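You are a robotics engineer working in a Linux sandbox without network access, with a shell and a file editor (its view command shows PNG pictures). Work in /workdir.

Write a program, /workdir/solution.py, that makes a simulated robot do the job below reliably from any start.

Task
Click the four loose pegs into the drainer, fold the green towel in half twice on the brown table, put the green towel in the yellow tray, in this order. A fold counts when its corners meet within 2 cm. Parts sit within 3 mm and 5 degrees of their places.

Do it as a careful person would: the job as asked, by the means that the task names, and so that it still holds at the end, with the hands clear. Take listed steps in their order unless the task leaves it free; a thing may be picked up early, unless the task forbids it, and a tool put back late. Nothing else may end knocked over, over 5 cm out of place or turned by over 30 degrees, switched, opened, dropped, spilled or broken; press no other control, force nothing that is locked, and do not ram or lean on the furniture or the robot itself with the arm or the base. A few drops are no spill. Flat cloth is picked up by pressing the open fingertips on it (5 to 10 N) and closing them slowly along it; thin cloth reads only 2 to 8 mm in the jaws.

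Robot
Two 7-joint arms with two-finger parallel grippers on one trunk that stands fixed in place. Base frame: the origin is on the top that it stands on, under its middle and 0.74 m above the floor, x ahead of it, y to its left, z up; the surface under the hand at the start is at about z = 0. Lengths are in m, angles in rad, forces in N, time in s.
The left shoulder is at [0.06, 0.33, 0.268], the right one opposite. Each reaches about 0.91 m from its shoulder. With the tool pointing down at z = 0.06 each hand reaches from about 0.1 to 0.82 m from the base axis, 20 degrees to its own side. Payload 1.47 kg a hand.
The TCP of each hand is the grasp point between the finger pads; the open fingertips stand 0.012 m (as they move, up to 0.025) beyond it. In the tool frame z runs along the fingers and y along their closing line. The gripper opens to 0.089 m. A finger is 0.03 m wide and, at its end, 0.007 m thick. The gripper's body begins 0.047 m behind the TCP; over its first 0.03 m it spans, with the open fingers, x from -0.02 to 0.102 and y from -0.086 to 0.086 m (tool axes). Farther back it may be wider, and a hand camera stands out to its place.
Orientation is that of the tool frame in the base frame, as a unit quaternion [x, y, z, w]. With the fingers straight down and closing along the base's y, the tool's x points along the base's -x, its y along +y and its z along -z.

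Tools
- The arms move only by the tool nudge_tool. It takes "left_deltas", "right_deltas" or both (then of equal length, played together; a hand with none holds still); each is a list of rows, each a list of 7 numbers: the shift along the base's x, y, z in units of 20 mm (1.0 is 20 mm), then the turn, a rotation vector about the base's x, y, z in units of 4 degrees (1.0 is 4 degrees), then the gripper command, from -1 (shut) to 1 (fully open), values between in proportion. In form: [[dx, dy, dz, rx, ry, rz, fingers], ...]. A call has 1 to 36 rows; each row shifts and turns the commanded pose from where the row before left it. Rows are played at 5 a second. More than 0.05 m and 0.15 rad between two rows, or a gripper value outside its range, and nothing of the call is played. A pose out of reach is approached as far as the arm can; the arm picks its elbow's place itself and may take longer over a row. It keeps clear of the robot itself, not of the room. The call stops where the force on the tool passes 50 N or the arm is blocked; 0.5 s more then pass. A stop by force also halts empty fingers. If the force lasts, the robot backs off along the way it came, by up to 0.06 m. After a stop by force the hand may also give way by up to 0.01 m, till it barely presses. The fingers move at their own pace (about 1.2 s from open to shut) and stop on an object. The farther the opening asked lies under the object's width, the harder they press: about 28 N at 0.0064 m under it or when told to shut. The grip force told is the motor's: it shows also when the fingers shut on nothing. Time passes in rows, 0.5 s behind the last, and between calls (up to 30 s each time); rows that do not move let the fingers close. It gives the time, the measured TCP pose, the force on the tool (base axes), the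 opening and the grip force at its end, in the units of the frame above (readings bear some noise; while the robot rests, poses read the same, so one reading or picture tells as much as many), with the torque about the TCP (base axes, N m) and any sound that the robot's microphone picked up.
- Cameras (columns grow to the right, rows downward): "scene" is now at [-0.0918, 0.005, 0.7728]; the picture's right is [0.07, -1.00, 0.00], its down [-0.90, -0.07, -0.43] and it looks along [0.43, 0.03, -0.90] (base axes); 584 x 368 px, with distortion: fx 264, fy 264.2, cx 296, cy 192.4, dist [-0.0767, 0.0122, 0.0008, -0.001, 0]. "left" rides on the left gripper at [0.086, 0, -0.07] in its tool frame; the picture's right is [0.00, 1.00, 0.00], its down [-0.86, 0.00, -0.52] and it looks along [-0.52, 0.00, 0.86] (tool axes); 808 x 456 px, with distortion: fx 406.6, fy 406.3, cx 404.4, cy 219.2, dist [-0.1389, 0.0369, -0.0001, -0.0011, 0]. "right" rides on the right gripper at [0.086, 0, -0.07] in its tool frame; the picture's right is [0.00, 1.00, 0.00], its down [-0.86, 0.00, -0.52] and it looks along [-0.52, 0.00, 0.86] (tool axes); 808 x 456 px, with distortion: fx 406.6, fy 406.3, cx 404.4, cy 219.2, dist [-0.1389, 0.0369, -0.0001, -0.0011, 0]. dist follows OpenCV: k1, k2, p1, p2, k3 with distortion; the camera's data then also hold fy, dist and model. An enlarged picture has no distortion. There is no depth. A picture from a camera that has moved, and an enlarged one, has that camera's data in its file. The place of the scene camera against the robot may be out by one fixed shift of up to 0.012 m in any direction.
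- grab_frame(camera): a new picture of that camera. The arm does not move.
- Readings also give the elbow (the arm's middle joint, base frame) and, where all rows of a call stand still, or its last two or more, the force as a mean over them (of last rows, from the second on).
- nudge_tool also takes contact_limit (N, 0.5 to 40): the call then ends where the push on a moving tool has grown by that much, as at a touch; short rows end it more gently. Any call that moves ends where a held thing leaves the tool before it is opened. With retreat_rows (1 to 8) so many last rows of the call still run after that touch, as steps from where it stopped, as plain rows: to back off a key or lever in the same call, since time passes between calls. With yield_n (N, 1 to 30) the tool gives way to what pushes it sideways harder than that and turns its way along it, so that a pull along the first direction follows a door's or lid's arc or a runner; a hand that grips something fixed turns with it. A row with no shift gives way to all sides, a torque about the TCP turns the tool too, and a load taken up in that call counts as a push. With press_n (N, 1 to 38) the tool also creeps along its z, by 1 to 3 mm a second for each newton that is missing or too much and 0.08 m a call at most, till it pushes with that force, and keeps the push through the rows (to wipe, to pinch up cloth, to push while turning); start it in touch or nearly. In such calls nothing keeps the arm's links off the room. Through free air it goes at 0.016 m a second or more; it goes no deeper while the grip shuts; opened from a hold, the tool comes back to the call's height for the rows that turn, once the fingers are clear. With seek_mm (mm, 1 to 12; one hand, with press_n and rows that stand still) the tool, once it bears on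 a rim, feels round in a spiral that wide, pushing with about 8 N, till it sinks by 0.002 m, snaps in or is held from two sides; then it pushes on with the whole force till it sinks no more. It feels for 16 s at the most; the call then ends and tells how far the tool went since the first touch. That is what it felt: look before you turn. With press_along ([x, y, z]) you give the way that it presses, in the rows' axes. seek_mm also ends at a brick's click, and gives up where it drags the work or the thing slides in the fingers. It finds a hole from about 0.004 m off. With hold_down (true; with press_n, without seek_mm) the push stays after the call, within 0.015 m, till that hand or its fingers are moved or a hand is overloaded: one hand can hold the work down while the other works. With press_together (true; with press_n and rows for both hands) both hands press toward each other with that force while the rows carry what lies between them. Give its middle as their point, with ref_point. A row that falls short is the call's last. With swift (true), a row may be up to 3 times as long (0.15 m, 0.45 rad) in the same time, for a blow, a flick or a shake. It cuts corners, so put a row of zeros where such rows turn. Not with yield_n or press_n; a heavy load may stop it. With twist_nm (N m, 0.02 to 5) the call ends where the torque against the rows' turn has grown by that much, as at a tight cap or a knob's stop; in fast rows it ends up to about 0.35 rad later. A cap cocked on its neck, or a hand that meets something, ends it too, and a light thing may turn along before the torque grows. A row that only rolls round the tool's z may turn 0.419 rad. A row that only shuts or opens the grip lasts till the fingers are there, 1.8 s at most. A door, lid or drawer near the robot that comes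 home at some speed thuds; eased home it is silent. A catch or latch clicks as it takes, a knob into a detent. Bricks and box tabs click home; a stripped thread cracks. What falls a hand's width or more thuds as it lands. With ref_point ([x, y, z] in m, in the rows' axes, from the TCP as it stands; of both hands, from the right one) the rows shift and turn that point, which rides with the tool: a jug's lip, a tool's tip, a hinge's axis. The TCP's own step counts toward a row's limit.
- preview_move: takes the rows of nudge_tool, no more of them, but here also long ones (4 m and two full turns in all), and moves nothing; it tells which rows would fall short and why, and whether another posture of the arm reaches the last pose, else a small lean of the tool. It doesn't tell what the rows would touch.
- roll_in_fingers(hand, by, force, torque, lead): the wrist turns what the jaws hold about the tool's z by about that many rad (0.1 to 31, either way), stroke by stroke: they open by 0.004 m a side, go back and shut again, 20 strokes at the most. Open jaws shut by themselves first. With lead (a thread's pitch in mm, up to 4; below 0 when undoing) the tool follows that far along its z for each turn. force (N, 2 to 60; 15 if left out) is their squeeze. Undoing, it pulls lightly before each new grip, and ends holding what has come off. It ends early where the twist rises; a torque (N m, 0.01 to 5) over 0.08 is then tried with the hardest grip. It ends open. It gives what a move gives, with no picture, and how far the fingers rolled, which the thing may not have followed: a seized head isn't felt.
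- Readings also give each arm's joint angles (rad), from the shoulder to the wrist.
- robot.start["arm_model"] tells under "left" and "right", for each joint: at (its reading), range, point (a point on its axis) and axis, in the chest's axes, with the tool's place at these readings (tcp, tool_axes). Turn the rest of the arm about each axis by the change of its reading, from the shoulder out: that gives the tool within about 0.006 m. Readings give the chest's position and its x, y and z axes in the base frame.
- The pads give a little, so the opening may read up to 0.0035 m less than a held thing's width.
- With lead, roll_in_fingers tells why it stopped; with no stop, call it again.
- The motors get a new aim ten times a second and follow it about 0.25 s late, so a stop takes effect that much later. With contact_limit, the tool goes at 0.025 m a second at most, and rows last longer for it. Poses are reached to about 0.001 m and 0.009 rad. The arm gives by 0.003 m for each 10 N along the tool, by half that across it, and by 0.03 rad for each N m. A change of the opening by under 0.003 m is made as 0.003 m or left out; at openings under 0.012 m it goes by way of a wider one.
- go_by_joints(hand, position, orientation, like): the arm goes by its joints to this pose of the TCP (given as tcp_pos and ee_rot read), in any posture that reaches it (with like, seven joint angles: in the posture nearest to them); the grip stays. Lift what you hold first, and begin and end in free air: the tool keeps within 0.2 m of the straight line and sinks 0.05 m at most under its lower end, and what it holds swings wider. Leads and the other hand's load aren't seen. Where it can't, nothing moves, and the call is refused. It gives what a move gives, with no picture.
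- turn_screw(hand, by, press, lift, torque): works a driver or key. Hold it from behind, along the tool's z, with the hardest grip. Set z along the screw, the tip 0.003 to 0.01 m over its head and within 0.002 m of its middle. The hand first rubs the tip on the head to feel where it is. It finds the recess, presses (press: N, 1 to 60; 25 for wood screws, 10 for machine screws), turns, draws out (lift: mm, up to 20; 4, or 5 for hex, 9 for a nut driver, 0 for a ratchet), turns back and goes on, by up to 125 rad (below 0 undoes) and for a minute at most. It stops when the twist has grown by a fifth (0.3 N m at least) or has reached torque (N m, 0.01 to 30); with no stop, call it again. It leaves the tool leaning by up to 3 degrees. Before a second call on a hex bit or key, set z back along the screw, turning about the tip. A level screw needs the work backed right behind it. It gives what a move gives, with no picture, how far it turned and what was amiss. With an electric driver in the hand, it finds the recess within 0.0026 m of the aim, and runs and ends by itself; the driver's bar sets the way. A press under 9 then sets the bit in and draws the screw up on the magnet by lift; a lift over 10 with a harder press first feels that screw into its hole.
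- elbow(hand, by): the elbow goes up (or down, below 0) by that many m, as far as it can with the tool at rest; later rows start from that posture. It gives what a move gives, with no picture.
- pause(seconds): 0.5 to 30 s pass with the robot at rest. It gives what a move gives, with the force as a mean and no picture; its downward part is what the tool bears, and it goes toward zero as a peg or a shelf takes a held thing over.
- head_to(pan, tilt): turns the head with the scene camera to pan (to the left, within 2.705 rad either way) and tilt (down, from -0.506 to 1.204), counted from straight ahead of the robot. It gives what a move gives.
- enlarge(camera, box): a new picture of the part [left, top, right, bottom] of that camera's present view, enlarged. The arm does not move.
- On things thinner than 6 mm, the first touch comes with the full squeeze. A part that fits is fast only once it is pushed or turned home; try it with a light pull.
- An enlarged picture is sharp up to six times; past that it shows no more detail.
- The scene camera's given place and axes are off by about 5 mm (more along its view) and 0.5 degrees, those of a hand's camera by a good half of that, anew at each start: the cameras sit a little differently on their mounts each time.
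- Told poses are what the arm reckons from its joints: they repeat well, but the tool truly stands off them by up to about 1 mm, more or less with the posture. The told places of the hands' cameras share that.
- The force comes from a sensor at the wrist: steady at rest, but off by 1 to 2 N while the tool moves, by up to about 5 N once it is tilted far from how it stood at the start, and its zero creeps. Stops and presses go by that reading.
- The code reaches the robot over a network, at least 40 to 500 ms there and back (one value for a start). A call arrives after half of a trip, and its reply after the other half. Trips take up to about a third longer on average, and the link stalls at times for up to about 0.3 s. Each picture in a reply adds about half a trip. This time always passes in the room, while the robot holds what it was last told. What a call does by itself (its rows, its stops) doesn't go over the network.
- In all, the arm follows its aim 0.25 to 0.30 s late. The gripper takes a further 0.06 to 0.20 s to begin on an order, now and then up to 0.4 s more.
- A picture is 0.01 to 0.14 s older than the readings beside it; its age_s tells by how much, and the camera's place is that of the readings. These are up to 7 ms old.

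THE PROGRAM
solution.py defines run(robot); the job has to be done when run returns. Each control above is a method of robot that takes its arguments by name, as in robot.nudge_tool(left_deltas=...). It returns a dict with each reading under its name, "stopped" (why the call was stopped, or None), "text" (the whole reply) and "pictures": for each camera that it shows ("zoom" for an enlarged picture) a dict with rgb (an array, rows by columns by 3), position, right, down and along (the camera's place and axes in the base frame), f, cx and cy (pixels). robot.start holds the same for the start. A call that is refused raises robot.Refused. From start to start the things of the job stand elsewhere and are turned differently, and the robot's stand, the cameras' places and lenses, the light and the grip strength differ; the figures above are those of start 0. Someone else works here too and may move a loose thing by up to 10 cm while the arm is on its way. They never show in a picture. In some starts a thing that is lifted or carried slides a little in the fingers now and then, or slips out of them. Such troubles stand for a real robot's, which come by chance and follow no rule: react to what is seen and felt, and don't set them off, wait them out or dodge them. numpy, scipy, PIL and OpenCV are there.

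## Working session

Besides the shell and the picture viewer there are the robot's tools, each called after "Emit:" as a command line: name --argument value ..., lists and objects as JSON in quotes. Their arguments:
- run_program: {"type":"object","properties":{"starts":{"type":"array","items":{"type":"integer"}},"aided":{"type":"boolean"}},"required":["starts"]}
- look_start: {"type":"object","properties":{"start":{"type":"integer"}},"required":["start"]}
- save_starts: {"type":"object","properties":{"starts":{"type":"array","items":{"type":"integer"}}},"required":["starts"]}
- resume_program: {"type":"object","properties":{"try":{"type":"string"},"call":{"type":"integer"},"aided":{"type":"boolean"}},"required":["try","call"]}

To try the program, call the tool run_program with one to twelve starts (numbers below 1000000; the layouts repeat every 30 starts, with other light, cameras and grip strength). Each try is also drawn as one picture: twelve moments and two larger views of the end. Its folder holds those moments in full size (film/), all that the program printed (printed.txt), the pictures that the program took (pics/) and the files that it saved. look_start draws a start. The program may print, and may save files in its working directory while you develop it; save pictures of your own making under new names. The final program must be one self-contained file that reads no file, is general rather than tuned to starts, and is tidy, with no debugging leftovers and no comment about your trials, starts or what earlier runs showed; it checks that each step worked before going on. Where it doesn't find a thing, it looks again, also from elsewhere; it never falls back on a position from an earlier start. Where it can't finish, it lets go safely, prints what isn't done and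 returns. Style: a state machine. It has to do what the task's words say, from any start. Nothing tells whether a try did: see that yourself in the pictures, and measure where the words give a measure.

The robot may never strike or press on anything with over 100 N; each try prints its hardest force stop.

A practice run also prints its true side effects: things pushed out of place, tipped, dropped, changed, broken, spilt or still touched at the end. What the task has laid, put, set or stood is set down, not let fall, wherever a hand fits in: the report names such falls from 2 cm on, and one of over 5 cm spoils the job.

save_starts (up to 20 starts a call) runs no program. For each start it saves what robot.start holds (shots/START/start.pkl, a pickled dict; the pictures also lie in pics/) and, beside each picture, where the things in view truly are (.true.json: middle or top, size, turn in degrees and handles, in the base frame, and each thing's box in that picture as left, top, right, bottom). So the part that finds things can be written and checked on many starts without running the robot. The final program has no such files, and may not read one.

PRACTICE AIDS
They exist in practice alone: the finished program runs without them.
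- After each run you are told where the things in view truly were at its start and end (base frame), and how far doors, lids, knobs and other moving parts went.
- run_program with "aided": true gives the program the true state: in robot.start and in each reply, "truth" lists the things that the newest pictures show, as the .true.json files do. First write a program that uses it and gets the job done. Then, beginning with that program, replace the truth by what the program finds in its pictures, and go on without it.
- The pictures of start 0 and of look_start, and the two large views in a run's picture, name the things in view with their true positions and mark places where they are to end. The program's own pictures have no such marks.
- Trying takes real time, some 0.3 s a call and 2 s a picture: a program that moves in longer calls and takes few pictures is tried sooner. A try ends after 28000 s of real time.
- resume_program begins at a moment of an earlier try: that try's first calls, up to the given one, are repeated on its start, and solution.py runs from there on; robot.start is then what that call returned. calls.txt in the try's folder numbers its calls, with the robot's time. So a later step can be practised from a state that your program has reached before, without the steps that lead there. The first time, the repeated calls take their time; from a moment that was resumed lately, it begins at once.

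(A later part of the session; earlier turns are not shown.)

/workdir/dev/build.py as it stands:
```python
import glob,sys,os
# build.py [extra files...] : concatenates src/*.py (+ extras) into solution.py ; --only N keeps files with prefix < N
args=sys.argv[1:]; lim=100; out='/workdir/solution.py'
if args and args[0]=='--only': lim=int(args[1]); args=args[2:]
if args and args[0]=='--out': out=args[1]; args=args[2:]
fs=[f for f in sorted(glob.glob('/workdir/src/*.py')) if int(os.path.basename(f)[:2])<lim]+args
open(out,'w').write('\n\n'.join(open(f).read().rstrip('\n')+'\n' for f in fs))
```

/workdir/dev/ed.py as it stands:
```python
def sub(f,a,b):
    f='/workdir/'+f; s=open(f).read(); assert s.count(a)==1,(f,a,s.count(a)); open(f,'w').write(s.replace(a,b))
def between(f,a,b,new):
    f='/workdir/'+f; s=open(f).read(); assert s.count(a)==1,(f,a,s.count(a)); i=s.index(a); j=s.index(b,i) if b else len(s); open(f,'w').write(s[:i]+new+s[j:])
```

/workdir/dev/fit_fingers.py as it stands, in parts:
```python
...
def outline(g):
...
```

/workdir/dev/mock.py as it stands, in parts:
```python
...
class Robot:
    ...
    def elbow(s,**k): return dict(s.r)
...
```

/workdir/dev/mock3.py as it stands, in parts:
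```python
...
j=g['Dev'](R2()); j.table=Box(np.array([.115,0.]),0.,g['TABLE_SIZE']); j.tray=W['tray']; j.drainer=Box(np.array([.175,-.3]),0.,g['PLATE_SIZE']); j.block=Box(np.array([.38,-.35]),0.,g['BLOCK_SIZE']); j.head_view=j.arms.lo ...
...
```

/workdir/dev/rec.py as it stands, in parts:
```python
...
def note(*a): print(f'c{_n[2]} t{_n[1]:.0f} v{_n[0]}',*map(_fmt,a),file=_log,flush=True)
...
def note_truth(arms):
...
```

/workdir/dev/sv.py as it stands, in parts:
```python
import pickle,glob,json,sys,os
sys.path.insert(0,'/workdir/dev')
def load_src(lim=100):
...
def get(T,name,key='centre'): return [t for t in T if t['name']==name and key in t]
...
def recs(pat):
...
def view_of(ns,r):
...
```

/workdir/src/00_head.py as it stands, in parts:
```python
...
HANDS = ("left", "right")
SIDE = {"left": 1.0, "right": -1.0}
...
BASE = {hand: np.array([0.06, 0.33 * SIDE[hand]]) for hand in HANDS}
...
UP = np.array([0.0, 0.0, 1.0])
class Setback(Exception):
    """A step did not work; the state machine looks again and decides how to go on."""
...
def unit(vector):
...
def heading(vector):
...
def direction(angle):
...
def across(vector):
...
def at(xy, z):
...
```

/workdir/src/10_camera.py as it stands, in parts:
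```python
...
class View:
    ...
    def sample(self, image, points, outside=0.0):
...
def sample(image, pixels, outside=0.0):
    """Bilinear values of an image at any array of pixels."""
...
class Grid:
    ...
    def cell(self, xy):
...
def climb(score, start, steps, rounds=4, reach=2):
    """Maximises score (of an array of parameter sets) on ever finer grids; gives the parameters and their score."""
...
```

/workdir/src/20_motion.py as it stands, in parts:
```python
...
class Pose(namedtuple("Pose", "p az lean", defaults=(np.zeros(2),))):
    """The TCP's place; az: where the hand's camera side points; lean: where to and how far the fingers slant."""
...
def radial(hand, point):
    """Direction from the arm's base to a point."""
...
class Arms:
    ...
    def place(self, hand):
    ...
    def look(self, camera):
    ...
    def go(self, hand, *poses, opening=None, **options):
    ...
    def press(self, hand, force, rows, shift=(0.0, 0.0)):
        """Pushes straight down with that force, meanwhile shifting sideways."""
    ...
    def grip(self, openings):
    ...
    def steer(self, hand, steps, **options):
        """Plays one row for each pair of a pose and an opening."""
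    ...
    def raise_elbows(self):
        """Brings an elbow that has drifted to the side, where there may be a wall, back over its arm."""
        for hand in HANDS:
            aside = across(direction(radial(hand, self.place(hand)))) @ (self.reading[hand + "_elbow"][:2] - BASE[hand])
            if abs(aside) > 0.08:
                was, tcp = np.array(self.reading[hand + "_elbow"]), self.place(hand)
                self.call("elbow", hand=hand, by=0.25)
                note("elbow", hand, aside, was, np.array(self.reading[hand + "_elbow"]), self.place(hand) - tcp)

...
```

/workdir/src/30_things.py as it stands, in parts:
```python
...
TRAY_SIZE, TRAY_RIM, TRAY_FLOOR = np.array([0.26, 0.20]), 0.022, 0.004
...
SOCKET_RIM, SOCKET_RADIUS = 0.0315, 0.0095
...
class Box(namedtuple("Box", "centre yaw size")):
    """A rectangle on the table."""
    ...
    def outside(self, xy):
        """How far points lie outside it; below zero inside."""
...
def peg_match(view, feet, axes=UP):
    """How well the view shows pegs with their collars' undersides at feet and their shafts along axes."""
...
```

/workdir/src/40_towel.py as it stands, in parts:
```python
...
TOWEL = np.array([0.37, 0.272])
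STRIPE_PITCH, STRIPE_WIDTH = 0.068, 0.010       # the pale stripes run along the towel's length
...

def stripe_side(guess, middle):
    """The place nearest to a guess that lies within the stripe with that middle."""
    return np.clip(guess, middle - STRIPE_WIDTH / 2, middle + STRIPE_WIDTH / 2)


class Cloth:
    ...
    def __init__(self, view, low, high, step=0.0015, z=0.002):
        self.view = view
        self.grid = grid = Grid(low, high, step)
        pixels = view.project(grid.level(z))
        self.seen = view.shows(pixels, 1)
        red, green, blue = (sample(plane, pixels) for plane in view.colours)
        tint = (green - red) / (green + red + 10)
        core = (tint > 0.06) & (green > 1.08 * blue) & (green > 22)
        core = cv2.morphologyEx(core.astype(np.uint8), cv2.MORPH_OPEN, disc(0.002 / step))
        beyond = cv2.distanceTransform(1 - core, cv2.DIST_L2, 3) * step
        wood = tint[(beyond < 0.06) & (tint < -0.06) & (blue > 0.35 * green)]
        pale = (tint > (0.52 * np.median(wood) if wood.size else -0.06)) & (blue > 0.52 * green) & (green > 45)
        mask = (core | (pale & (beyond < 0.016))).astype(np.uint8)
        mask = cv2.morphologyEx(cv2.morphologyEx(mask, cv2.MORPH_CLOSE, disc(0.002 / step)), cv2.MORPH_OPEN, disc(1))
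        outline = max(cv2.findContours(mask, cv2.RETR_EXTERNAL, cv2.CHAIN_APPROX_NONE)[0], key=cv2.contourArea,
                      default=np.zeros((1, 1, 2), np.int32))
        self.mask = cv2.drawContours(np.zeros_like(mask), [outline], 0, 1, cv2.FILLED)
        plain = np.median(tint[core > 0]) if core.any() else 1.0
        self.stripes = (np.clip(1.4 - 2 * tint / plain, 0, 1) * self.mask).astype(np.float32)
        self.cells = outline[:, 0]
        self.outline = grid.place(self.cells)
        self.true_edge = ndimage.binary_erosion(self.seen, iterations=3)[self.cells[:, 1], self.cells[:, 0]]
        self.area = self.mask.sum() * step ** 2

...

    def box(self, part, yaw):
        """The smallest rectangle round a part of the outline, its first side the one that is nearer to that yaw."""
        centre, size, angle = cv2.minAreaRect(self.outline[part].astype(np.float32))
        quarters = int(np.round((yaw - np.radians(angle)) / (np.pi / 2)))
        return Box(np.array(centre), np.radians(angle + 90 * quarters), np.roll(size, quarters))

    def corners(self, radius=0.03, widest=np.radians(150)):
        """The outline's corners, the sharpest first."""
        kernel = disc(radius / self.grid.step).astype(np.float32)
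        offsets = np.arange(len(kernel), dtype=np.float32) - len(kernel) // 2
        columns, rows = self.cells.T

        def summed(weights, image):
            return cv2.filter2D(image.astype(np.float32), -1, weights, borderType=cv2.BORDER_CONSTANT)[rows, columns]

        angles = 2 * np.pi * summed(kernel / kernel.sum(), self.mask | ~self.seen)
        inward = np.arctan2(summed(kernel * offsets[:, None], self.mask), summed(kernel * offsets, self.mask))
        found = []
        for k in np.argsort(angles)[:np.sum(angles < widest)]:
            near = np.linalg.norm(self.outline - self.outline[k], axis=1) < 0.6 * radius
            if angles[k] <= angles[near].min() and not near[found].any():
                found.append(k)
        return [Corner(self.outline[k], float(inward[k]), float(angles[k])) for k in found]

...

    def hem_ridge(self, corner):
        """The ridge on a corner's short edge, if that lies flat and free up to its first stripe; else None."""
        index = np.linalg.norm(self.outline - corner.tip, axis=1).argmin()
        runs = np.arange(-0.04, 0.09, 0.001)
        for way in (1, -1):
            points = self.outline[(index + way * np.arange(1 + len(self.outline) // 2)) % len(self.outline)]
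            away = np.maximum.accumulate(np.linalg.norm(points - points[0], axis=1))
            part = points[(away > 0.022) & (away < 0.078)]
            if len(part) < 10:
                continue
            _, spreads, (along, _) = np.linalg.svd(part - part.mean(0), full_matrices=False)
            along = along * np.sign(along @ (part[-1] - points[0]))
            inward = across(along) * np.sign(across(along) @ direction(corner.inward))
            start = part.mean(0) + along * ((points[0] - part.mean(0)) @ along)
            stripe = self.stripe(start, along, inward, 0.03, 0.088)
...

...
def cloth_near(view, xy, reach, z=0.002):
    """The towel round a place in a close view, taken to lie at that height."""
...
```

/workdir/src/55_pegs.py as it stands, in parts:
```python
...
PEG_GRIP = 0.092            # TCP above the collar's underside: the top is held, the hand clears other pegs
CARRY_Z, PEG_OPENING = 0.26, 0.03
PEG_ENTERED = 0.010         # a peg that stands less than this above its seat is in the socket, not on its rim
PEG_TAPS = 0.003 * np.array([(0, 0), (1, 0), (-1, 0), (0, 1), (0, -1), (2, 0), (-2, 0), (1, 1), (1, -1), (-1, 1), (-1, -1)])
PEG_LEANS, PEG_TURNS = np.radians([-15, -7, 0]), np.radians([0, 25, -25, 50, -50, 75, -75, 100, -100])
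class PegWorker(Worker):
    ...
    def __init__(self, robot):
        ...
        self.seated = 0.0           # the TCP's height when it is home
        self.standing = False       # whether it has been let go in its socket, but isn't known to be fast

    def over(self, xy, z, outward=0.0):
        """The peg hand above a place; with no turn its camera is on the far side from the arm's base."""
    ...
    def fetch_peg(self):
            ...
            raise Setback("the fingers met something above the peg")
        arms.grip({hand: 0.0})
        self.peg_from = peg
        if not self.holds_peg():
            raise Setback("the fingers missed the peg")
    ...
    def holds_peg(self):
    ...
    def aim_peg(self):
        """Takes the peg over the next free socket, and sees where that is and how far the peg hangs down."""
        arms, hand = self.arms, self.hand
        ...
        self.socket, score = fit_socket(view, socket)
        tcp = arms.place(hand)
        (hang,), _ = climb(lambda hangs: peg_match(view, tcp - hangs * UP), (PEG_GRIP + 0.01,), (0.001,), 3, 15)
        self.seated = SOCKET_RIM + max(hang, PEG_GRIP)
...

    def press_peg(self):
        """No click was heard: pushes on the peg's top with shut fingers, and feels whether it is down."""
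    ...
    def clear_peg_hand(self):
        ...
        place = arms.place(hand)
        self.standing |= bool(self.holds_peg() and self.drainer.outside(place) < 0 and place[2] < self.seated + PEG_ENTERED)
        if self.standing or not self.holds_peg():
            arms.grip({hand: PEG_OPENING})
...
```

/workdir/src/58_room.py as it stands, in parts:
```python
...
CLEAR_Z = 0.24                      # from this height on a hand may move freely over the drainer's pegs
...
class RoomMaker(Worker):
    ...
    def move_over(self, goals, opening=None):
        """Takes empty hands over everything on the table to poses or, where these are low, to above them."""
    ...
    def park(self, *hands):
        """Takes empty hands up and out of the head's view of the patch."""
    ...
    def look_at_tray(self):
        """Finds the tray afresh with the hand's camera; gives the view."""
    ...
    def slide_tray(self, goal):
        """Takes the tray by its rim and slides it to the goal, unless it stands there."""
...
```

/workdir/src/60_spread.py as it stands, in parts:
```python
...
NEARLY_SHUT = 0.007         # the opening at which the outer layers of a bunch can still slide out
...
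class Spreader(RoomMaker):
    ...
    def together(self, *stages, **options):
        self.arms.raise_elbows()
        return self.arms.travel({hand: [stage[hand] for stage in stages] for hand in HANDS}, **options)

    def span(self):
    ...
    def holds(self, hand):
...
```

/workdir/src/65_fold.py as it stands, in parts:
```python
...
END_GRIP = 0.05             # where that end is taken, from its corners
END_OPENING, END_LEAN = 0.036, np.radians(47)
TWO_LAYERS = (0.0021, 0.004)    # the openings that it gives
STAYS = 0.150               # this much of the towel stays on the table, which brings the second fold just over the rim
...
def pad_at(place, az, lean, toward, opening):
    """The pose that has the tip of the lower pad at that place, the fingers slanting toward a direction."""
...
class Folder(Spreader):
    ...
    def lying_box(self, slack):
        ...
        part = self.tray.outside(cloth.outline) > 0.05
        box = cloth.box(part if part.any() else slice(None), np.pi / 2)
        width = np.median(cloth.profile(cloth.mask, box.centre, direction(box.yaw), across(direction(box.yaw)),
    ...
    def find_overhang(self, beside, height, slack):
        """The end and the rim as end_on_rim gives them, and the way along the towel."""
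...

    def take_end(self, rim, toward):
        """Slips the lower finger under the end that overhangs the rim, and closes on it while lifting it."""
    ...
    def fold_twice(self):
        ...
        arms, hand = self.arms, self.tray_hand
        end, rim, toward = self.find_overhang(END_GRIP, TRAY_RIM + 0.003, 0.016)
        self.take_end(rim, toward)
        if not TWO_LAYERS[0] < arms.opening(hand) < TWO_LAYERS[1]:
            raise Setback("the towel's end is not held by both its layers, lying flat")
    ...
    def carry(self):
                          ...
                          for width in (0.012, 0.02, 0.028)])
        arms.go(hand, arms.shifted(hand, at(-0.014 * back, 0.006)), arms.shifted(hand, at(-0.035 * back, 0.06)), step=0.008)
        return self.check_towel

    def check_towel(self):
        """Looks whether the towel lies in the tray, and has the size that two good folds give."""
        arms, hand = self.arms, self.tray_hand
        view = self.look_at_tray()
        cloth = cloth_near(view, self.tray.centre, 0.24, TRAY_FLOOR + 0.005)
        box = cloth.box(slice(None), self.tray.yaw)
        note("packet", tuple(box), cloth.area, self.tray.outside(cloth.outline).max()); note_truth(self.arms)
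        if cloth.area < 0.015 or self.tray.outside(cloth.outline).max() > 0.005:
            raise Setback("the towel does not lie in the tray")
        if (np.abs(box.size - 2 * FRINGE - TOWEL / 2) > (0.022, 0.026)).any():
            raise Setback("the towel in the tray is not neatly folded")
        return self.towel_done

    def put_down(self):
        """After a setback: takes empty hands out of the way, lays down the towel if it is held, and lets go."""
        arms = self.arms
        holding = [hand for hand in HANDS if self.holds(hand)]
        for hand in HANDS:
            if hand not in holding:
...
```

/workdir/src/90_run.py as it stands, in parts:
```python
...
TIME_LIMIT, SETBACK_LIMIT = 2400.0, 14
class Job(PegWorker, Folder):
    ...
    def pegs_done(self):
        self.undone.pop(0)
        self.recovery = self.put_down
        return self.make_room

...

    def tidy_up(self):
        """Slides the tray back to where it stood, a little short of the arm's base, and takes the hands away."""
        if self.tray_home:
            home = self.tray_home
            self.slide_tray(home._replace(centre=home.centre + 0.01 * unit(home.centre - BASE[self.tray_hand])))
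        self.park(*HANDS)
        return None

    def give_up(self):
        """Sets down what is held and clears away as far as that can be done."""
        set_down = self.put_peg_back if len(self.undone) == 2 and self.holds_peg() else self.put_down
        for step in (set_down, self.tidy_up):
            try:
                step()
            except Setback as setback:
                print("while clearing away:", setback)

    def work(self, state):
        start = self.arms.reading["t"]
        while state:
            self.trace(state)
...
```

```bash
cd /workdir && cat > /tmp/e1.py <<'E'
import sys; sys.path.insert(0,'/workdir/dev')
from ed import *
f='src/55_pegs.py'
sub(f,'''PEG_ENTERED = 0.010         # a peg that stands less than this above its seat is in the socket, not on its rim
''','''PEG_CAUGHT = (0.0035, 0.01)     # how far above its seat a light push leaves a peg: less beside the socket, more on its rim
''')
sub(f,'''        self.standing = False       # whether it has been let go in its socket, but isn't known to be fast
''','''        self.misses = 0             # how often it has missed its socket
        self.askew = 0.0            # how far these misses have turned its collar outward in the fingers
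        self.standing = False       # whether it stands in its socket, but isn't known to be fast
''')
sub(f,'''        self.peg_from = peg
''','''        self.peg_from, self.misses, self.askew = peg, 0, 0.0
''')
sub(f,'''        """Takes the peg over the next free socket, and sees where that is and how far the peg hangs down."""''','''        """Takes the peg over the next free socket, and sees where that is and how the peg hangs."""''')
between(f,'''        tcp = arms.place(hand)
        (hang,), _ = climb''','''    def press_peg(self):''','''        tcp, outward = arms.place(hand), at(direction(radial(hand, socket) + self.turn), 0.0)
        if self.misses:
            down = (SOCKET_RIM - self.seated) * UP
            (self.askew,), _ = climb(lambda out: peg_match(view, tcp + down + out * outward, -unit(down + out * outward)),
                                     (0.0,), (0.001,), 3, 15)
        else:
            (hang,), _ = climb(lambda hangs: peg_match(view, tcp - hangs * UP), (PEG_GRIP + 0.01,), (0.001,), 3, 15)
            self.seated = SOCKET_RIM + max(hang, PEG_GRIP)
        note("socket", self.socket, score, "held", self.seated - SOCKET_RIM, "askew", self.askew, np.degrees(self.turn))
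        if score < 0.25:
            raise Setback("the socket is no longer where it was")
        arms.heard = ""
        return self.enter_socket

    def enter_socket(self):
        """Sets the peg's tip down lightly where the socket was seen or, after misses, round there."""
        arms, hand = self.arms, self.hand
        aside = PEG_TAPS[max(self.misses - 1, 0) % len(PEG_TAPS)] - (1.15 * self.askew, 0.0)
        aside = aside + P.get('miss', lambda job: 0)(self)
        xy = Box(self.socket, radial(hand, self.socket) + self.turn, None).place(aside)
        arms.go(hand, self.over(xy, self.seated + 0.028), self.over(xy, self.seated), contact_limit=4)
        arms.press(hand, 8, 5)
        proud = arms.place(hand)[2] - self.seated
        note("tap", arms.place(hand) - at(self.socket, self.seated), arms.heard, aside)
        if proud > PEG_CAUGHT[1]:
            self.misses += 1
            raise Setback("the peg met its socket's rim")
        self.standing = proud > PEG_CAUGHT[0]
        if aside.any():
            arms.press(hand, 8, 6, self.socket - xy)
        return self.seat_peg

    def seat_peg(self):
        """Pushes the peg until it clicks."""
        arms, hand = self.arms, self.hand
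        shifted = np.zeros(2)
        for force in (17, 23):
            if "snap" not in arms.heard:
                drift = self.socket - arms.place(hand)[:2]
                arms.press(hand, force, 7, drift)
                shifted += drift
                note("press", force, arms.place(hand) - at(self.socket, self.seated), arms.heard)
        self.standing |= "snap" in arms.heard
        arms.press(hand, 1.5, 5, -shifted)
        if not self.standing:
            self.misses += 1
            raise Setback("the peg went down beside its socket")
        arms.grip({hand: PEG_OPENING})
        arms.go(hand, arms.shifted(hand, 0.09 * UP), step=0.03)
        return self.next_peg if "snap" in arms.heard and not P.get('deaf') else self.press_peg

''')
sub(f,'''        self.standing |= bool(self.holds_peg() and self.drainer.outside(place) < 0 and place[2] < self.seated + PEG_ENTERED)
''','')
f='src/20_motion.py'
sub(f,'''            aside = across(direction(radial(hand, self.place(hand)))) @ (self.reading[hand + "_elbow"][:2] - BASE[hand])
            if abs(aside) > 0.08:
''','''            elbow = self.reading[hand + "_elbow"][:2] - BASE[hand]
            aside = across(direction(radial(hand, self.place(hand)))) @ elbow
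            if abs(aside) > (0.03 if SIDE[hand] * elbow[1] > 0.055 else 0.08):
''')
f='src/65_fold.py'
sub(f,'''END_OPENING, END_LEAN = 0.036, np.radians(47)
''','''END_OPENING = 0.036
# How far the fingers lean before and after they shut on an end; the more layers, the less they may be bent up.
END_LEANS, PACKET_LEANS = np.radians([47, 47]), np.radians([54, 63])
''')
between(f,'''    def take_end(self, rim, toward):''','''        arms.grip({hand: 0.0})
        note("end held"''','''    def take_end(self, rim, toward, leans):
        """Slips the lower finger under the end that overhangs the rim, and closes on it while lifting it."""
        arms, hand = self.arms, self.tray_hand
        start, az = rim - 0.006 * toward, heading(SIDE[hand] * across(toward))
        self.move_over({hand: Pose(at(start - 0.2 * toward, CLEAR_Z), az)})
        arms.go(hand, *(pad_at(at(start - 0.04 * toward, z), az, leans[0], toward, END_OPENING) for z in (0.08, 0.0135)),
                step=0.025, opening=END_OPENING)
        arms.go(hand, pad_at(at(start, 0.0135), az, leans[0], toward, END_OPENING), step=0.008)
        arms.look(hand)
        stages = np.linspace((0.0, leans[0], END_OPENING), (1.0, leans[1], NEARLY_SHUT), 9)[1:]
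        arms.steer(hand, [(pad_at(at(start + 0.004 * share ** 3 * toward, 0.0135 + 0.014 * share), az, lean, toward, width), width)
                          for share, lean, width in stages])
''')
sub(f,'''        end, rim, toward = self.find_overhang(END_GRIP, TRAY_RIM + 0.003, 0.016)
        self.take_end(rim, toward)
''','''        self.left_at = self.tray.centre + (0.1, 0.1 * SIDE[hand])
        end, rim, toward = self.find_overhang(END_GRIP, TRAY_RIM + 0.003, 0.016)
        self.take_end(rim, toward, END_LEANS)
''')
sub(f,'''        self.take_end(rim, toward)
        arms.go(hand, arms.shifted(hand, 0.008 * UP))''','''        self.take_end(rim, toward, PACKET_LEANS)
        arms.go(hand, arms.shifted(hand, 0.008 * UP))''')
sub(f,'''        arms.go(hand, arms.shifted(hand, at(-0.014 * back, 0.006)), arms.shifted(hand, at(-0.035 * back, 0.06)), step=0.008)
''','''        arms.go(hand, arms.shifted(hand, at(-0.014 * back, 0.006)),
                arms.shifted(hand, at(-0.03 * back, 0.06))._replace(lean=np.radians(15) * back), step=0.008)
''')
sub(f,'''        holding = [hand for hand in HANDS if self.holds(hand)]
''','''        arms.raise_elbows()
        holding = [hand for hand in HANDS if self.holds(hand)]
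''')
E
python /tmp/e1.py && cd dev && PYTHONPATH=.:$PYTHONPATH python pk.py 066 067 068 069 && cat sv.py; grep -h -B1 -A3 "put_down" ../runs/069_start368/log.txt | cut -c1-220 | head -30
```

```text
import pickle,glob,json,sys,os
sys.path.insert(0,'/workdir/dev')
def load_src(lim=100):
    ns={}
    for f in sorted(glob.glob('/workdir/src/*.py')):
        if int(os.path.basename(f)[:2])<lim: exec(compile(open(f).read(),f,'exec'),ns)
    return ns
def surveys(pat='014'):
    out={}
    for d in glob.glob(f'/workdir/runs/{pat}_start*'):
        if os.path.exists(d+'/survey.pkl'): out[int(d.split('start')[-1])]=pickle.load(open(d+'/survey.pkl','rb'))
    return dict(sorted(out.items()))
def views(ns,sv):
    import numpy as np
    V={}
    for h in ns['HANDS']:
        m=ns['find_mount'](ns['View'](sv[h+'_open']))
        if m is None: print('no mount',h); m=np.zeros(6)
        for k in ('_open','_shut'): V[h+k]=ns['hand_view'](sv[h+k],np.array(sv['reading'][h+'_tcp_pos']),m)
    V['scene']=ns['View'](sv['scene']); return V
def truth(s,extra=()):
    out=[]
    for f in glob.glob(f'/workdir/shots/{s}/pics/*.true.json'):
        d=json.load(open(f)); out+=d if isinstance(d,list) else d.get('things',[])
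    out+=list(extra); u={}
    for t in out: u[t['name']+str(t.get('centre'))]=t
    return list(u.values())
def get(T,name,key='centre'): return [t for t in T if t['name']==name and key in t]
def rundir(pat):
    return sorted(glob.glob('/workdir/runs/'+pat+('' if 'start' in pat else '*')))[-1]
def recs(pat):
    import cv2
    out={}
    with open(rundir(pat)+'/views.pkl','rb') as f:
        while True:
            try: r=pickle.load(f)
            except EOFError: break
            r['pic']['rgb']=cv2.imdecode(r['pic']['rgb'],1); out[r['n']]=r
    return out
def view_of(ns,r):
    return ns['hand_view'](r['pic'],r['tcp'][r['cam']],r['mount']) if r['cam']!='scene' and not r['zoom'] else ns['View'](r['pic'])
c404 t818 v75 SETBACK stopped in row 9 (left hand): the arm was blocked (forearm on something outside); the commanded pose is now the measured one
c404 t818 v75 state put_down 1680
c405 t818 v76   TRUTH [[0.289,0.139,0.022],[0.294,0.144,0.012],[0.286,-0.218,0.004],[0.298,-0.218,0.02]] open 0.49 top 0.029 tcp ([0.3314,0.155,0.128] [0.36,-0.49,0.2602])
c413 t830 v76 state make_room 1696
c413 t830 v76 plan 0.4406 -0.11 tray ([0.348,0.2515] 1.581 [0.26,0.2]) -> [0.3486,0.25]
```

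View /workdir/view/a.png

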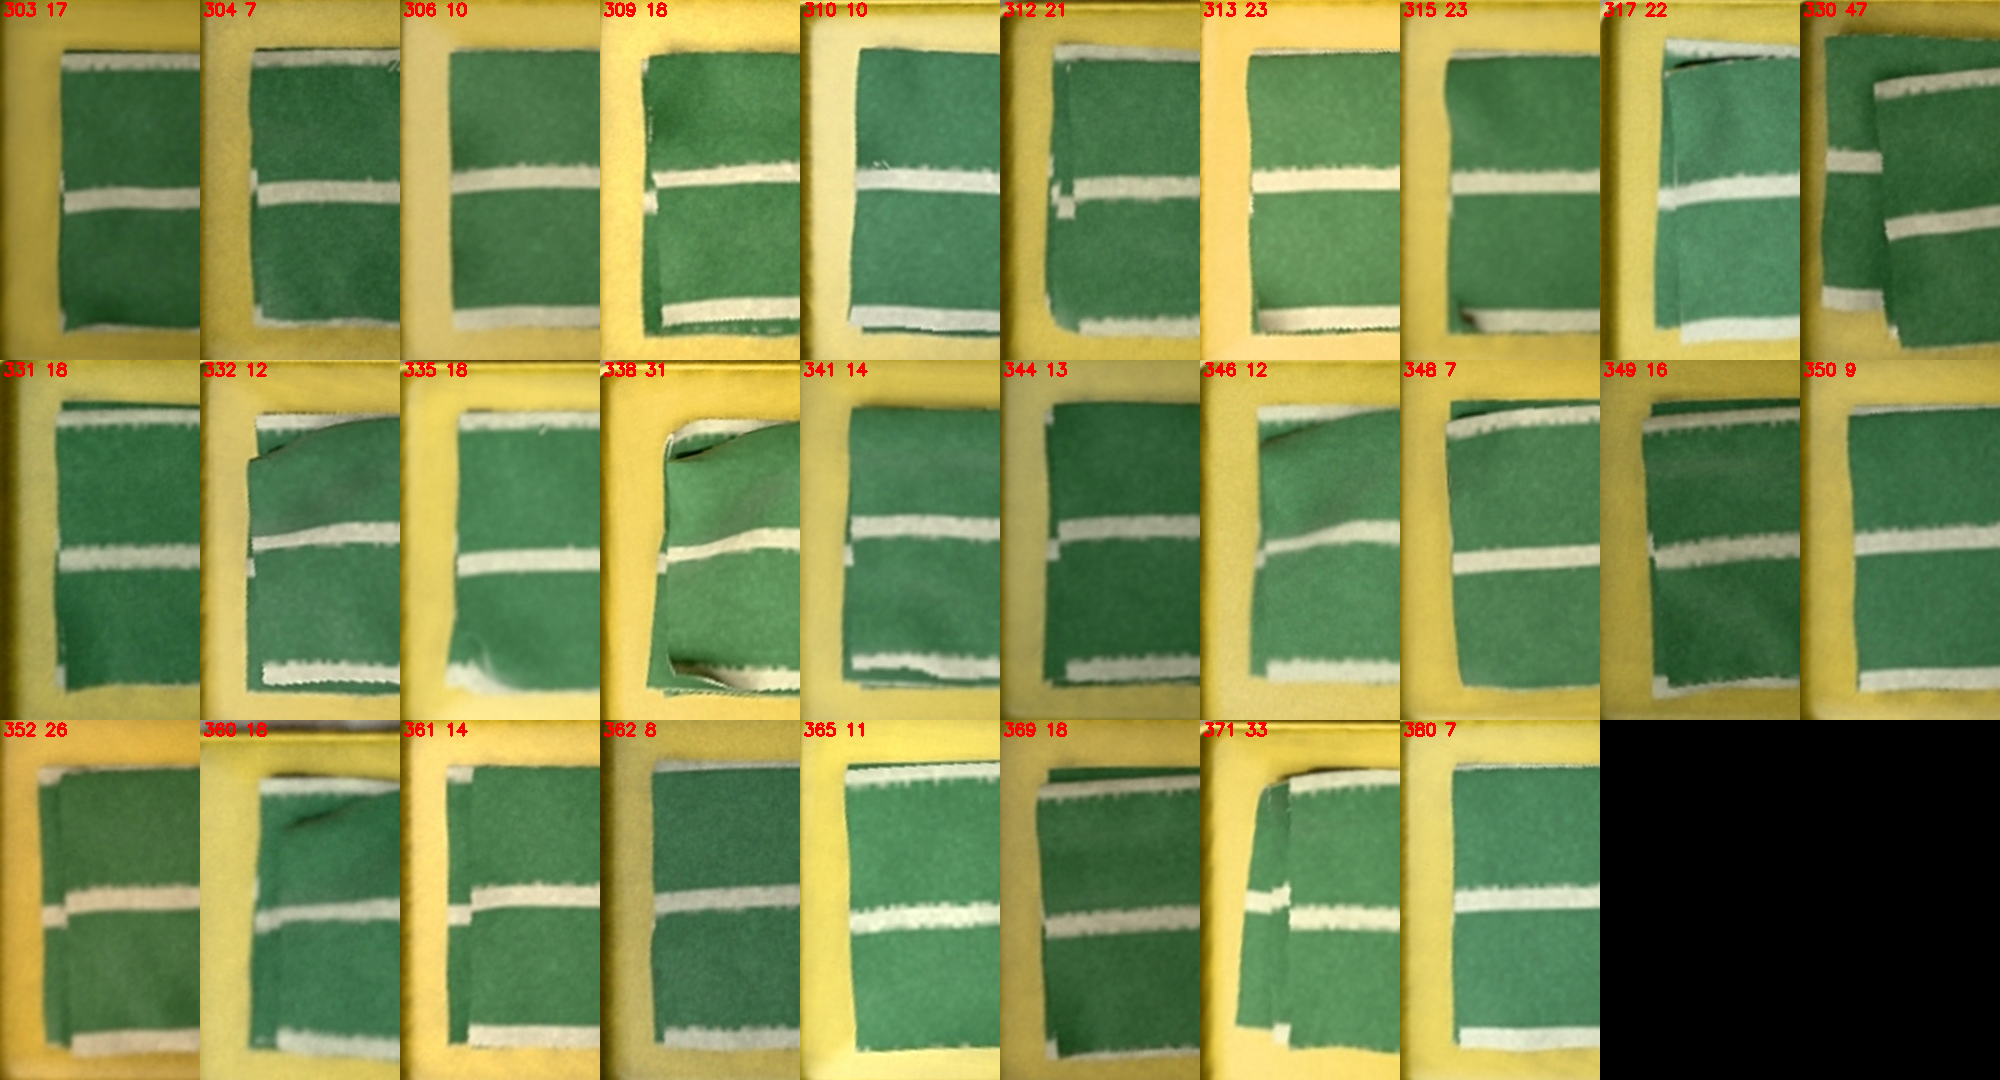

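```bash
cd /workdir && cat > /tmp/e2.py <<'E'
import sys; sys.path.insert(0,'/workdir/dev')
from ed import *
f='src/40_towel.py'
sub(f,'''        plain = np.median(tint[core > 0])''','''        self.green = grid.xy[(core & self.mask) > 0]
        plain = np.median(tint[core > 0])''')
between(f,'''    def box(self, part, yaw):''','''    def corners(self''','')
sub(f,'''def stripe_side(guess, middle):''','''def box_round(points, yaw):
    """The smallest rectangle round the points, its first side the one that is nearer to that yaw."""
    centre, size, angle = cv2.minAreaRect(points.astype(np.float32))
    quarters = int(np.round((yaw - np.radians(angle)) / (np.pi / 2)))
    return Box(np.array(centre), np.radians(angle + 90 * quarters), np.roll(size, quarters))


def stripe_side(guess, middle):''')
sub(f,'''    def hem_ridge(self, corner):''','''    def stagger(self, box):
        """How far short of a Box's front the top layer ends, going by where its stripes break off."""
        runs, sides = np.arange(0.0, 0.08, 0.001), np.arange(0.002, box.size[1] - 0.002, 0.001)
        places = box.place(box.size / 2 - np.stack(np.meshgrid(runs, sides, indexing="ij"), -1))
        pale = ndimage.uniform_filter(sample(self.stripes, self.grid.cell(places)), 3) > 0.5
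        broken = ndimage.binary_opening(pale[6:] != pale[:-6], np.ones((1, 3))).sum(1) * 0.001
        return runs[:-6], broken

    def hem_ridge(self, corner):''')
sub('src/65_fold.py','''        box = cloth.box(part if part.any() else slice(None), np.pi / 2)''','''        box = box_round(cloth.outline[part] if part.any() else cloth.outline, np.pi / 2)''')
E
python /tmp/e2.py; cat > dev/pk2.py <<'E'
import sys,glob,re,itertools,numpy as np,cv2
from sv import *
S=load_src()
for run in sys.argv[1:]:
  for d in sorted(glob.glob(f'/workdir/runs/{run}*')):
    L=[l for l in open(d+'/log.txt') if ' packet ' in l]
    if not L: continue
    R=recs(d.split('/')[-1])
    for l in L:
        n=int(l.split()[2][1:]); r=R[n]; v=view_of(S,r)
        C=np.array([t['own_corners'] for t in r['truth'] if 'own_corners' in t][0]); sp=max(np.linalg.norm(a-b) for a,b in itertools.combinations(C,2))
        s=1 if r['cam']=='left' else -1
        cl=S['cloth_near'](v,C.mean(0)[:2]+(0.07,0.09*s),0.24,0.009)
        box=S['box_round'](cl.green,-s*np.pi/2)
        runs,b=cl.stagger(box)
        print(d[-3:],f'{sp*1000:3.0f}',np.round(box.size*1000),f'{len(cl.green)/1e6:.4f}',' '.join(f'{x*1000:2.0f}' for x in b[1:44:2]),'|',round(b[44:].max()*1000))
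E
cd dev; PYTHONPATH=.:$PYTHONPATH python pk2.py 066 067 068 069
```

```text
303  17 [188. 130.] 0.0222 19  5  0  0  0  0  0  0  0  0  0  0  0  0  0  0  0  0  0  0  0  0 | 0
304   7 [191. 132.] 0.0224 54 10 10  6  3  0  0  0  0  0  0  0  0  0  0  0  0  0  0  0  0  0 | 0
306  10 [190. 128.] 0.0220 32  0  0  0  0  0  0  0  0  0  0  0  0  0  0  0  0  0  0  0  0  0 | 0
309  18 [191. 140.] 0.0220 55 36 25 24  3  0  0  0  0  0  0  0  0  0  0  0  0  0  0  0  0  0 | 0
310  10 [192. 129.] 0.0224 83  0  0  0  0  0  0  0  0  0  0  0  0  0  0  0  0  0  0  0  0  0 | 0
312  21 [189. 134.] 0.0219 41 54 15  7 11 15 17  9  0  0  0  0  0  0  0  0  0  0  0  0  0  0 | 0
313  23 [188. 130.] 0.0215 76  0  0  0  0  0  0  0  0  0  0  0  0  0  0  0  0  0  0  0  0  0 | 0
315  23 [189. 137.] 0.0220 64 43 10  5  3  0  0  0  0  0  0  0  0  0  0  0  0  0  0  0  0  0 | 0
317  22 [189. 137.] 0.0226 69 45  4  0  3  0  0  0  0  0  0  0  0  0  0  0  0  0  0  0  0  0 | 0
330  47 [203. 156.] 0.0257 43 47  0  0  0  0  0  0  0  0  6  9 33 45 45 32  8 10  9  6  0  0 | 0
331  18 [190. 144.] 0.0232 117 38 14  0  0  0  0  0  0  0  0  0  0  0  0  0  0  0  0  0  0  0 | 0
332  12 [192. 139.] 0.0223 57 37 27 10  0  0  0  0  0  0  0  0  0  0  0  0  0  0  0  0  0  0 | 0
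335  18 [191. 134.] 0.0226 81  5  0  0  0  0  0  0  4  6  5  4  3  3  0  0  0  0  0  0  0  0 | 0
338  31 [194. 135.] 0.0217 51 36 15 22 16 11  4  0  0  0  4  4  4  6  0  0  0  0  0  0  0  0 | 3
341  14 [192. 139.] 0.0227 86 65  0  0  0  0  0  0  0  0  0  0  0  0  0  0  0  0  3  3  3  0 | 0
344  13 [192. 141.] 0.0226 116 44 31 22 15  4  0  0  0  0  0  0  0  0  0  0  0  0  0  0  0  0 | 0
346  12 [191. 131.] 0.0217 30 36 53  7  0  0  0  0  0  0  0  0  0  0  0  3  0  0  0  0  0  0 | 0
348   7 [190. 144.] 0.0227 34  7  0  0  0  0  0  0  0  0  0  0  0  0  0  0  0  0  0  0  0  0 | 0
349  16 [192. 142.] 0.0230 12  9  4  4  0  0  0  0  0  0  0  0  0  0  0  0  0  0  0  0  0  0 | 0
350   9 [190. 132.] 0.0225 47 17  0  0  0  0  0  0  0  0  0  0  0  0  0  0  0  0  0  0  0  0 | 0
352  26 [187. 134.] 0.0214  6  0  4 13 18 13  4  0  0  0  0  0  0  0  0  0  0  0  0  0  0  0 | 0
360  18 [188. 136.] 0.0220 95  3  0  3 10 12 10  0  0  0  0  0  0  0  0  0  0  0  0  0  0  0 | 0
361  14 [187. 136.] 0.0221 45  5 12 24 21 14  3  0  0  0  0  0  0  0  0  0  0  0  0  0  0  0 | 0
362   8 [190. 134.] 0.0227 101 51  3  0  0  0  0  0  0  0  0  0  0  0  0  0  0  0  0  0  0  0 | 0
365  11 [190. 136.] 0.0234 78  0  0  0  0  0  0  0  0  0  0  0  0  0  0  0  0  0  0  0  0  0 | 0
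369  18 [193. 142.] 0.0229 69 16 11 10  0  0  0  0  0  0  0  0  0  0  0  0  0  0  0  0  0  0 | 0
371  33 [194. 137.] 0.0226 78  7  4  4  8 12 15 10 18 21 20  9  9  8  0  0  0  0  0  0  0  0 | 0
380   7 [189. 133.] 0.0228 14  0  0  0  0  0  0  0  0  0  0  0  0  0  0  0  0  0  0  0  0  0 | 0
```

```bash
cd /workdir && cat > /tmp/e3.py <<'E'
import sys; sys.path.insert(0,'/workdir/dev')
from ed import *
f='src/40_towel.py'
between(f,'''    def stagger(self, box):''','''    def hem_ridge(self, corner):''','''    def staggered(self, box, most):
        """Whether the top layer ends more than that short of a Box's front: the stripes break off where it does."""
        runs, sides = np.arange(most, 0.08, 0.001), np.arange(0.002, box.size[1] - 0.002, 0.001)
        places = box.place(box.size / 2 - np.stack(np.meshgrid(runs, sides, indexing="ij"), -1))
        pale = ndimage.uniform_filter(sample(self.stripes, self.grid.cell(places)), 3) > 0.5
        broken = ndimage.binary_opening(pale[6:] != pale[:-6], np.ones((1, 3))).sum(1) * 0.001
        return broken.max() > 1.15 * STRIPE_WIDTH

''')
f='src/65_fold.py'
between(f,'''    def check_towel(self):''','''    def put_down(self):''','''    def check_towel(self):
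        """Looks whether the towel lies in the tray, has the size that two good folds give, and its ends meet."""
        cloth = cloth_near(self.look_at_tray(), self.tray.centre, 0.24, TRAY_FLOOR + 0.005)
        if cloth.area < 0.015 or self.tray.outside(cloth.green).max() > 0.005:
            raise Setback("the towel does not lie in the tray")
        box = box_round(cloth.green, -SIDE[self.tray_hand] * np.pi / 2)
        note("packet", tuple(box), cloth.area, self.tray.outside(cloth.green).max(), cloth.staggered(box, 0.016)); note_truth(self.arms)
        if np.abs(box.size - TOWEL / 2).max() > 0.02 or cloth.staggered(box, 0.016):
            raise Setback("the towel in the tray is not neatly folded")
        return self.towel_done

''')
f='src/90_run.py'
sub(f,'''        self.undone.pop(0)
        self.recovery = self.put_down
''','''        self.undone.pop(0)
        self.recovery, self.setbacks = self.put_down, 0
''')
between(f,'''    def tidy_up(self):''','''    def work(self''','''    def tidy_up(self):
        """Slides the tray back to where it stood, a little short of the arm's base, and takes the hands away."""
        home = self.tray_home
        self.slide_tray(home._replace(centre=home.centre + 0.01 * unit(home.centre - BASE[self.tray_hand])))
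        self.tray_home = None
        self.park(*HANDS)
        return None

    def give_up(self):
        """Sets down what is held and takes the hands away."""
        if self.tray_home:
            self.undone.append("the tray has not been slid back to its place")
        set_down = self.put_peg_back if self.recovery == self.clear_peg_hand and self.holds_peg() else self.put_down
        for step in (set_down, lambda: self.park(*HANDS)):
            try:
                step()
            except Setback as setback:
                print("while clearing away:", setback)

''')
E
python /tmp/e3.py; cat dev/mock3.py | head -70; grep -n "miss\b" -r dev/x_cloth.py
```

```text
# dry run with a drawn flat towel / strip / packet: catches plain bugs in the fold states
import sys,os,pickle,runpy,numpy as np,cv2
src=open('/workdir/dev/mock.py').read().split('runpy.run_path')[0]; sys.argv=sys.argv[:1]+['25']; exec(src)
SV=surveys()[min(surveys())] if SV is None else SV
g=runpy.run_path('/workdir/solution.py'); globals().update({k:g[k] for k in('Box','View','CAMERA_AXES','CAMERA_PLACE','TRAY_SIZE')})
W=dict(towel=Box(np.array([.30,0.]),np.pi/2+.03,np.array([.375,.277])),tray=Box(np.array([.345,.365]),np.pi/2,TRAY_SIZE))
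def render(p):
    v=View(p); px=np.stack(np.meshgrid(np.arange(v.size[0]),np.arange(v.size[1])),-1); im=np.zeros(v.rgb.shape,np.uint8)+np.uint8((170,125,85))
    im[W['tray'].outside(v.on_level(px,.022))<0]=(215,195,50); xy=v.on_level(px,.002); t=W['towel']; m=t.outside(xy)<0; im[m]=(50,130,80)
    im[m&(((t.local(xy)[...,1]+t.size[1]/2-.0025)%.068)<.010)]=(200,205,195); return dict(p,rgb=im)
class R2(Robot):
    def grab_frame(s,camera):
        p=dict(Robot.grab_frame(s,camera)['pictures'][camera])
        if camera!='scene':
            r=R.from_quat(s.r[camera+'_ee_rot']); p['position']=s.r[camera+'_tcp_pos']+r.apply(CAMERA_PLACE); p['right'],p['down'],p['along']=r.apply(CAMERA_AXES)
        return dict(pictures={camera:render(p)})
j=g['Dev'](R2()); j.table=Box(np.array([.115,0.]),0.,g['TABLE_SIZE']); j.tray=W['tray']; j.drainer=Box(np.array([.175,-.3]),0.,g['PLATE_SIZE']); j.block=Box(np.array([.38,-.35]),0.,g['BLOCK_SIZE']); j.head_view=j.arms.look('scene')
st=j.make_room; W['tray']=Box(np.array([.343,.36]),np.pi/2,TRAY_SIZE); j.tray=W['tray']
for k in range(10):
    print(st.__name__)
    if st.__name__=='draw_back': W['towel']=Box(np.array([.37,.057]),np.pi/2,np.array([.375,.141]))
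    if st.__name__=='carry': W['towel']=Box(np.array([.335,.158]),np.pi/2,np.array([.185,.141]))
    if st.__name__=='check_towel': W['towel']=Box(W['tray'].centre,np.pi/2,np.array([.185,.141]))
    try: st=st()
    except g['Setback'] as e: print(e); st={'fold_twice':j.carry,'carry':j.check_towel}.get(st.__name__)
    if st is None: break
W['towel']=Box(np.array([.30,0.]),np.pi/2+.45,np.array([.375,.277])); j.socket=j.peg_from=np.array([.2,-.3]); j.seated=.124; j.free_sockets=[1,2]; j.hand='right'
def take_middle(): return j.take_middle(j.find_towel())
for st in (j.size_up,j.take_tail,j.open_up,j.take_ear,j.put_down,take_middle,j.give_up,j.enter_socket,j.seat_peg,j.press_peg,j.clear_peg_hand,j.put_peg_back,j.next_peg):
    try: print(st.__name__,getattr(st(),'__name__',None))
    except g['Setback'] as e: print(st.__name__,e)
print(open('log.txt').read()[-3800:])
```

```bash
cd /workdir && cat > /tmp/e4.py <<'E'
import sys; sys.path.insert(0,'/workdir/dev')
from ed import *
f='src/90_run.py'
sub(f,'''        home = self.tray_home
        self.slide_tray(home._replace(centre=home.centre + 0.01 * unit(home.centre - BASE[self.tray_hand])))
        self.tray_home = None
''','''        home = self.tray_home
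        if home:
            self.slide_tray(home._replace(centre=home.centre + 0.01 * unit(home.centre - BASE[self.tray_hand])))
            self.tray_home = None
''')
E
python /tmp/e4.py; python dev/build.py dev/rec.py dev/x_cloth.py; echo "DEAF=0.0; TIME_LIMIT=800" >> solution.py; python dev/mock3.py 2>&1 | cut -c1-160 | grep -v "^c[0-9]" | head -40
cat >> solution.py <<'E'
STOP_AT=('pegs_done',); SETBACK_LIMIT=30
_offs=[(-.005,0),(.005,0),(0,.005),(-.004,-.004)]
P['miss']=lambda j: np.array(_offs[len(j.free_sockets)-1]) if j.misses==0 else 0
E
```

```text
make_room
size_up
open_up
size_up
fold_once
draw_back
fold_twice
the towel's end is not held by both its layers, lying flat
carry
check_towel
towel_done
size_up open_up
take_tail open_up
open_up take_ear
take_ear size_up
put_down make_room
take_middle take_tail
give_up None
enter_socket seat_peg
seat_peg the peg went down beside its socket
press_peg the peg does not stand in its socket
clear_peg_hand survey
put_peg_back None
next_peg fetch_peg
t0 v14 end right [0.4416,-0.181] stripe 0.141 depth 0.276 inside -0.002018
```

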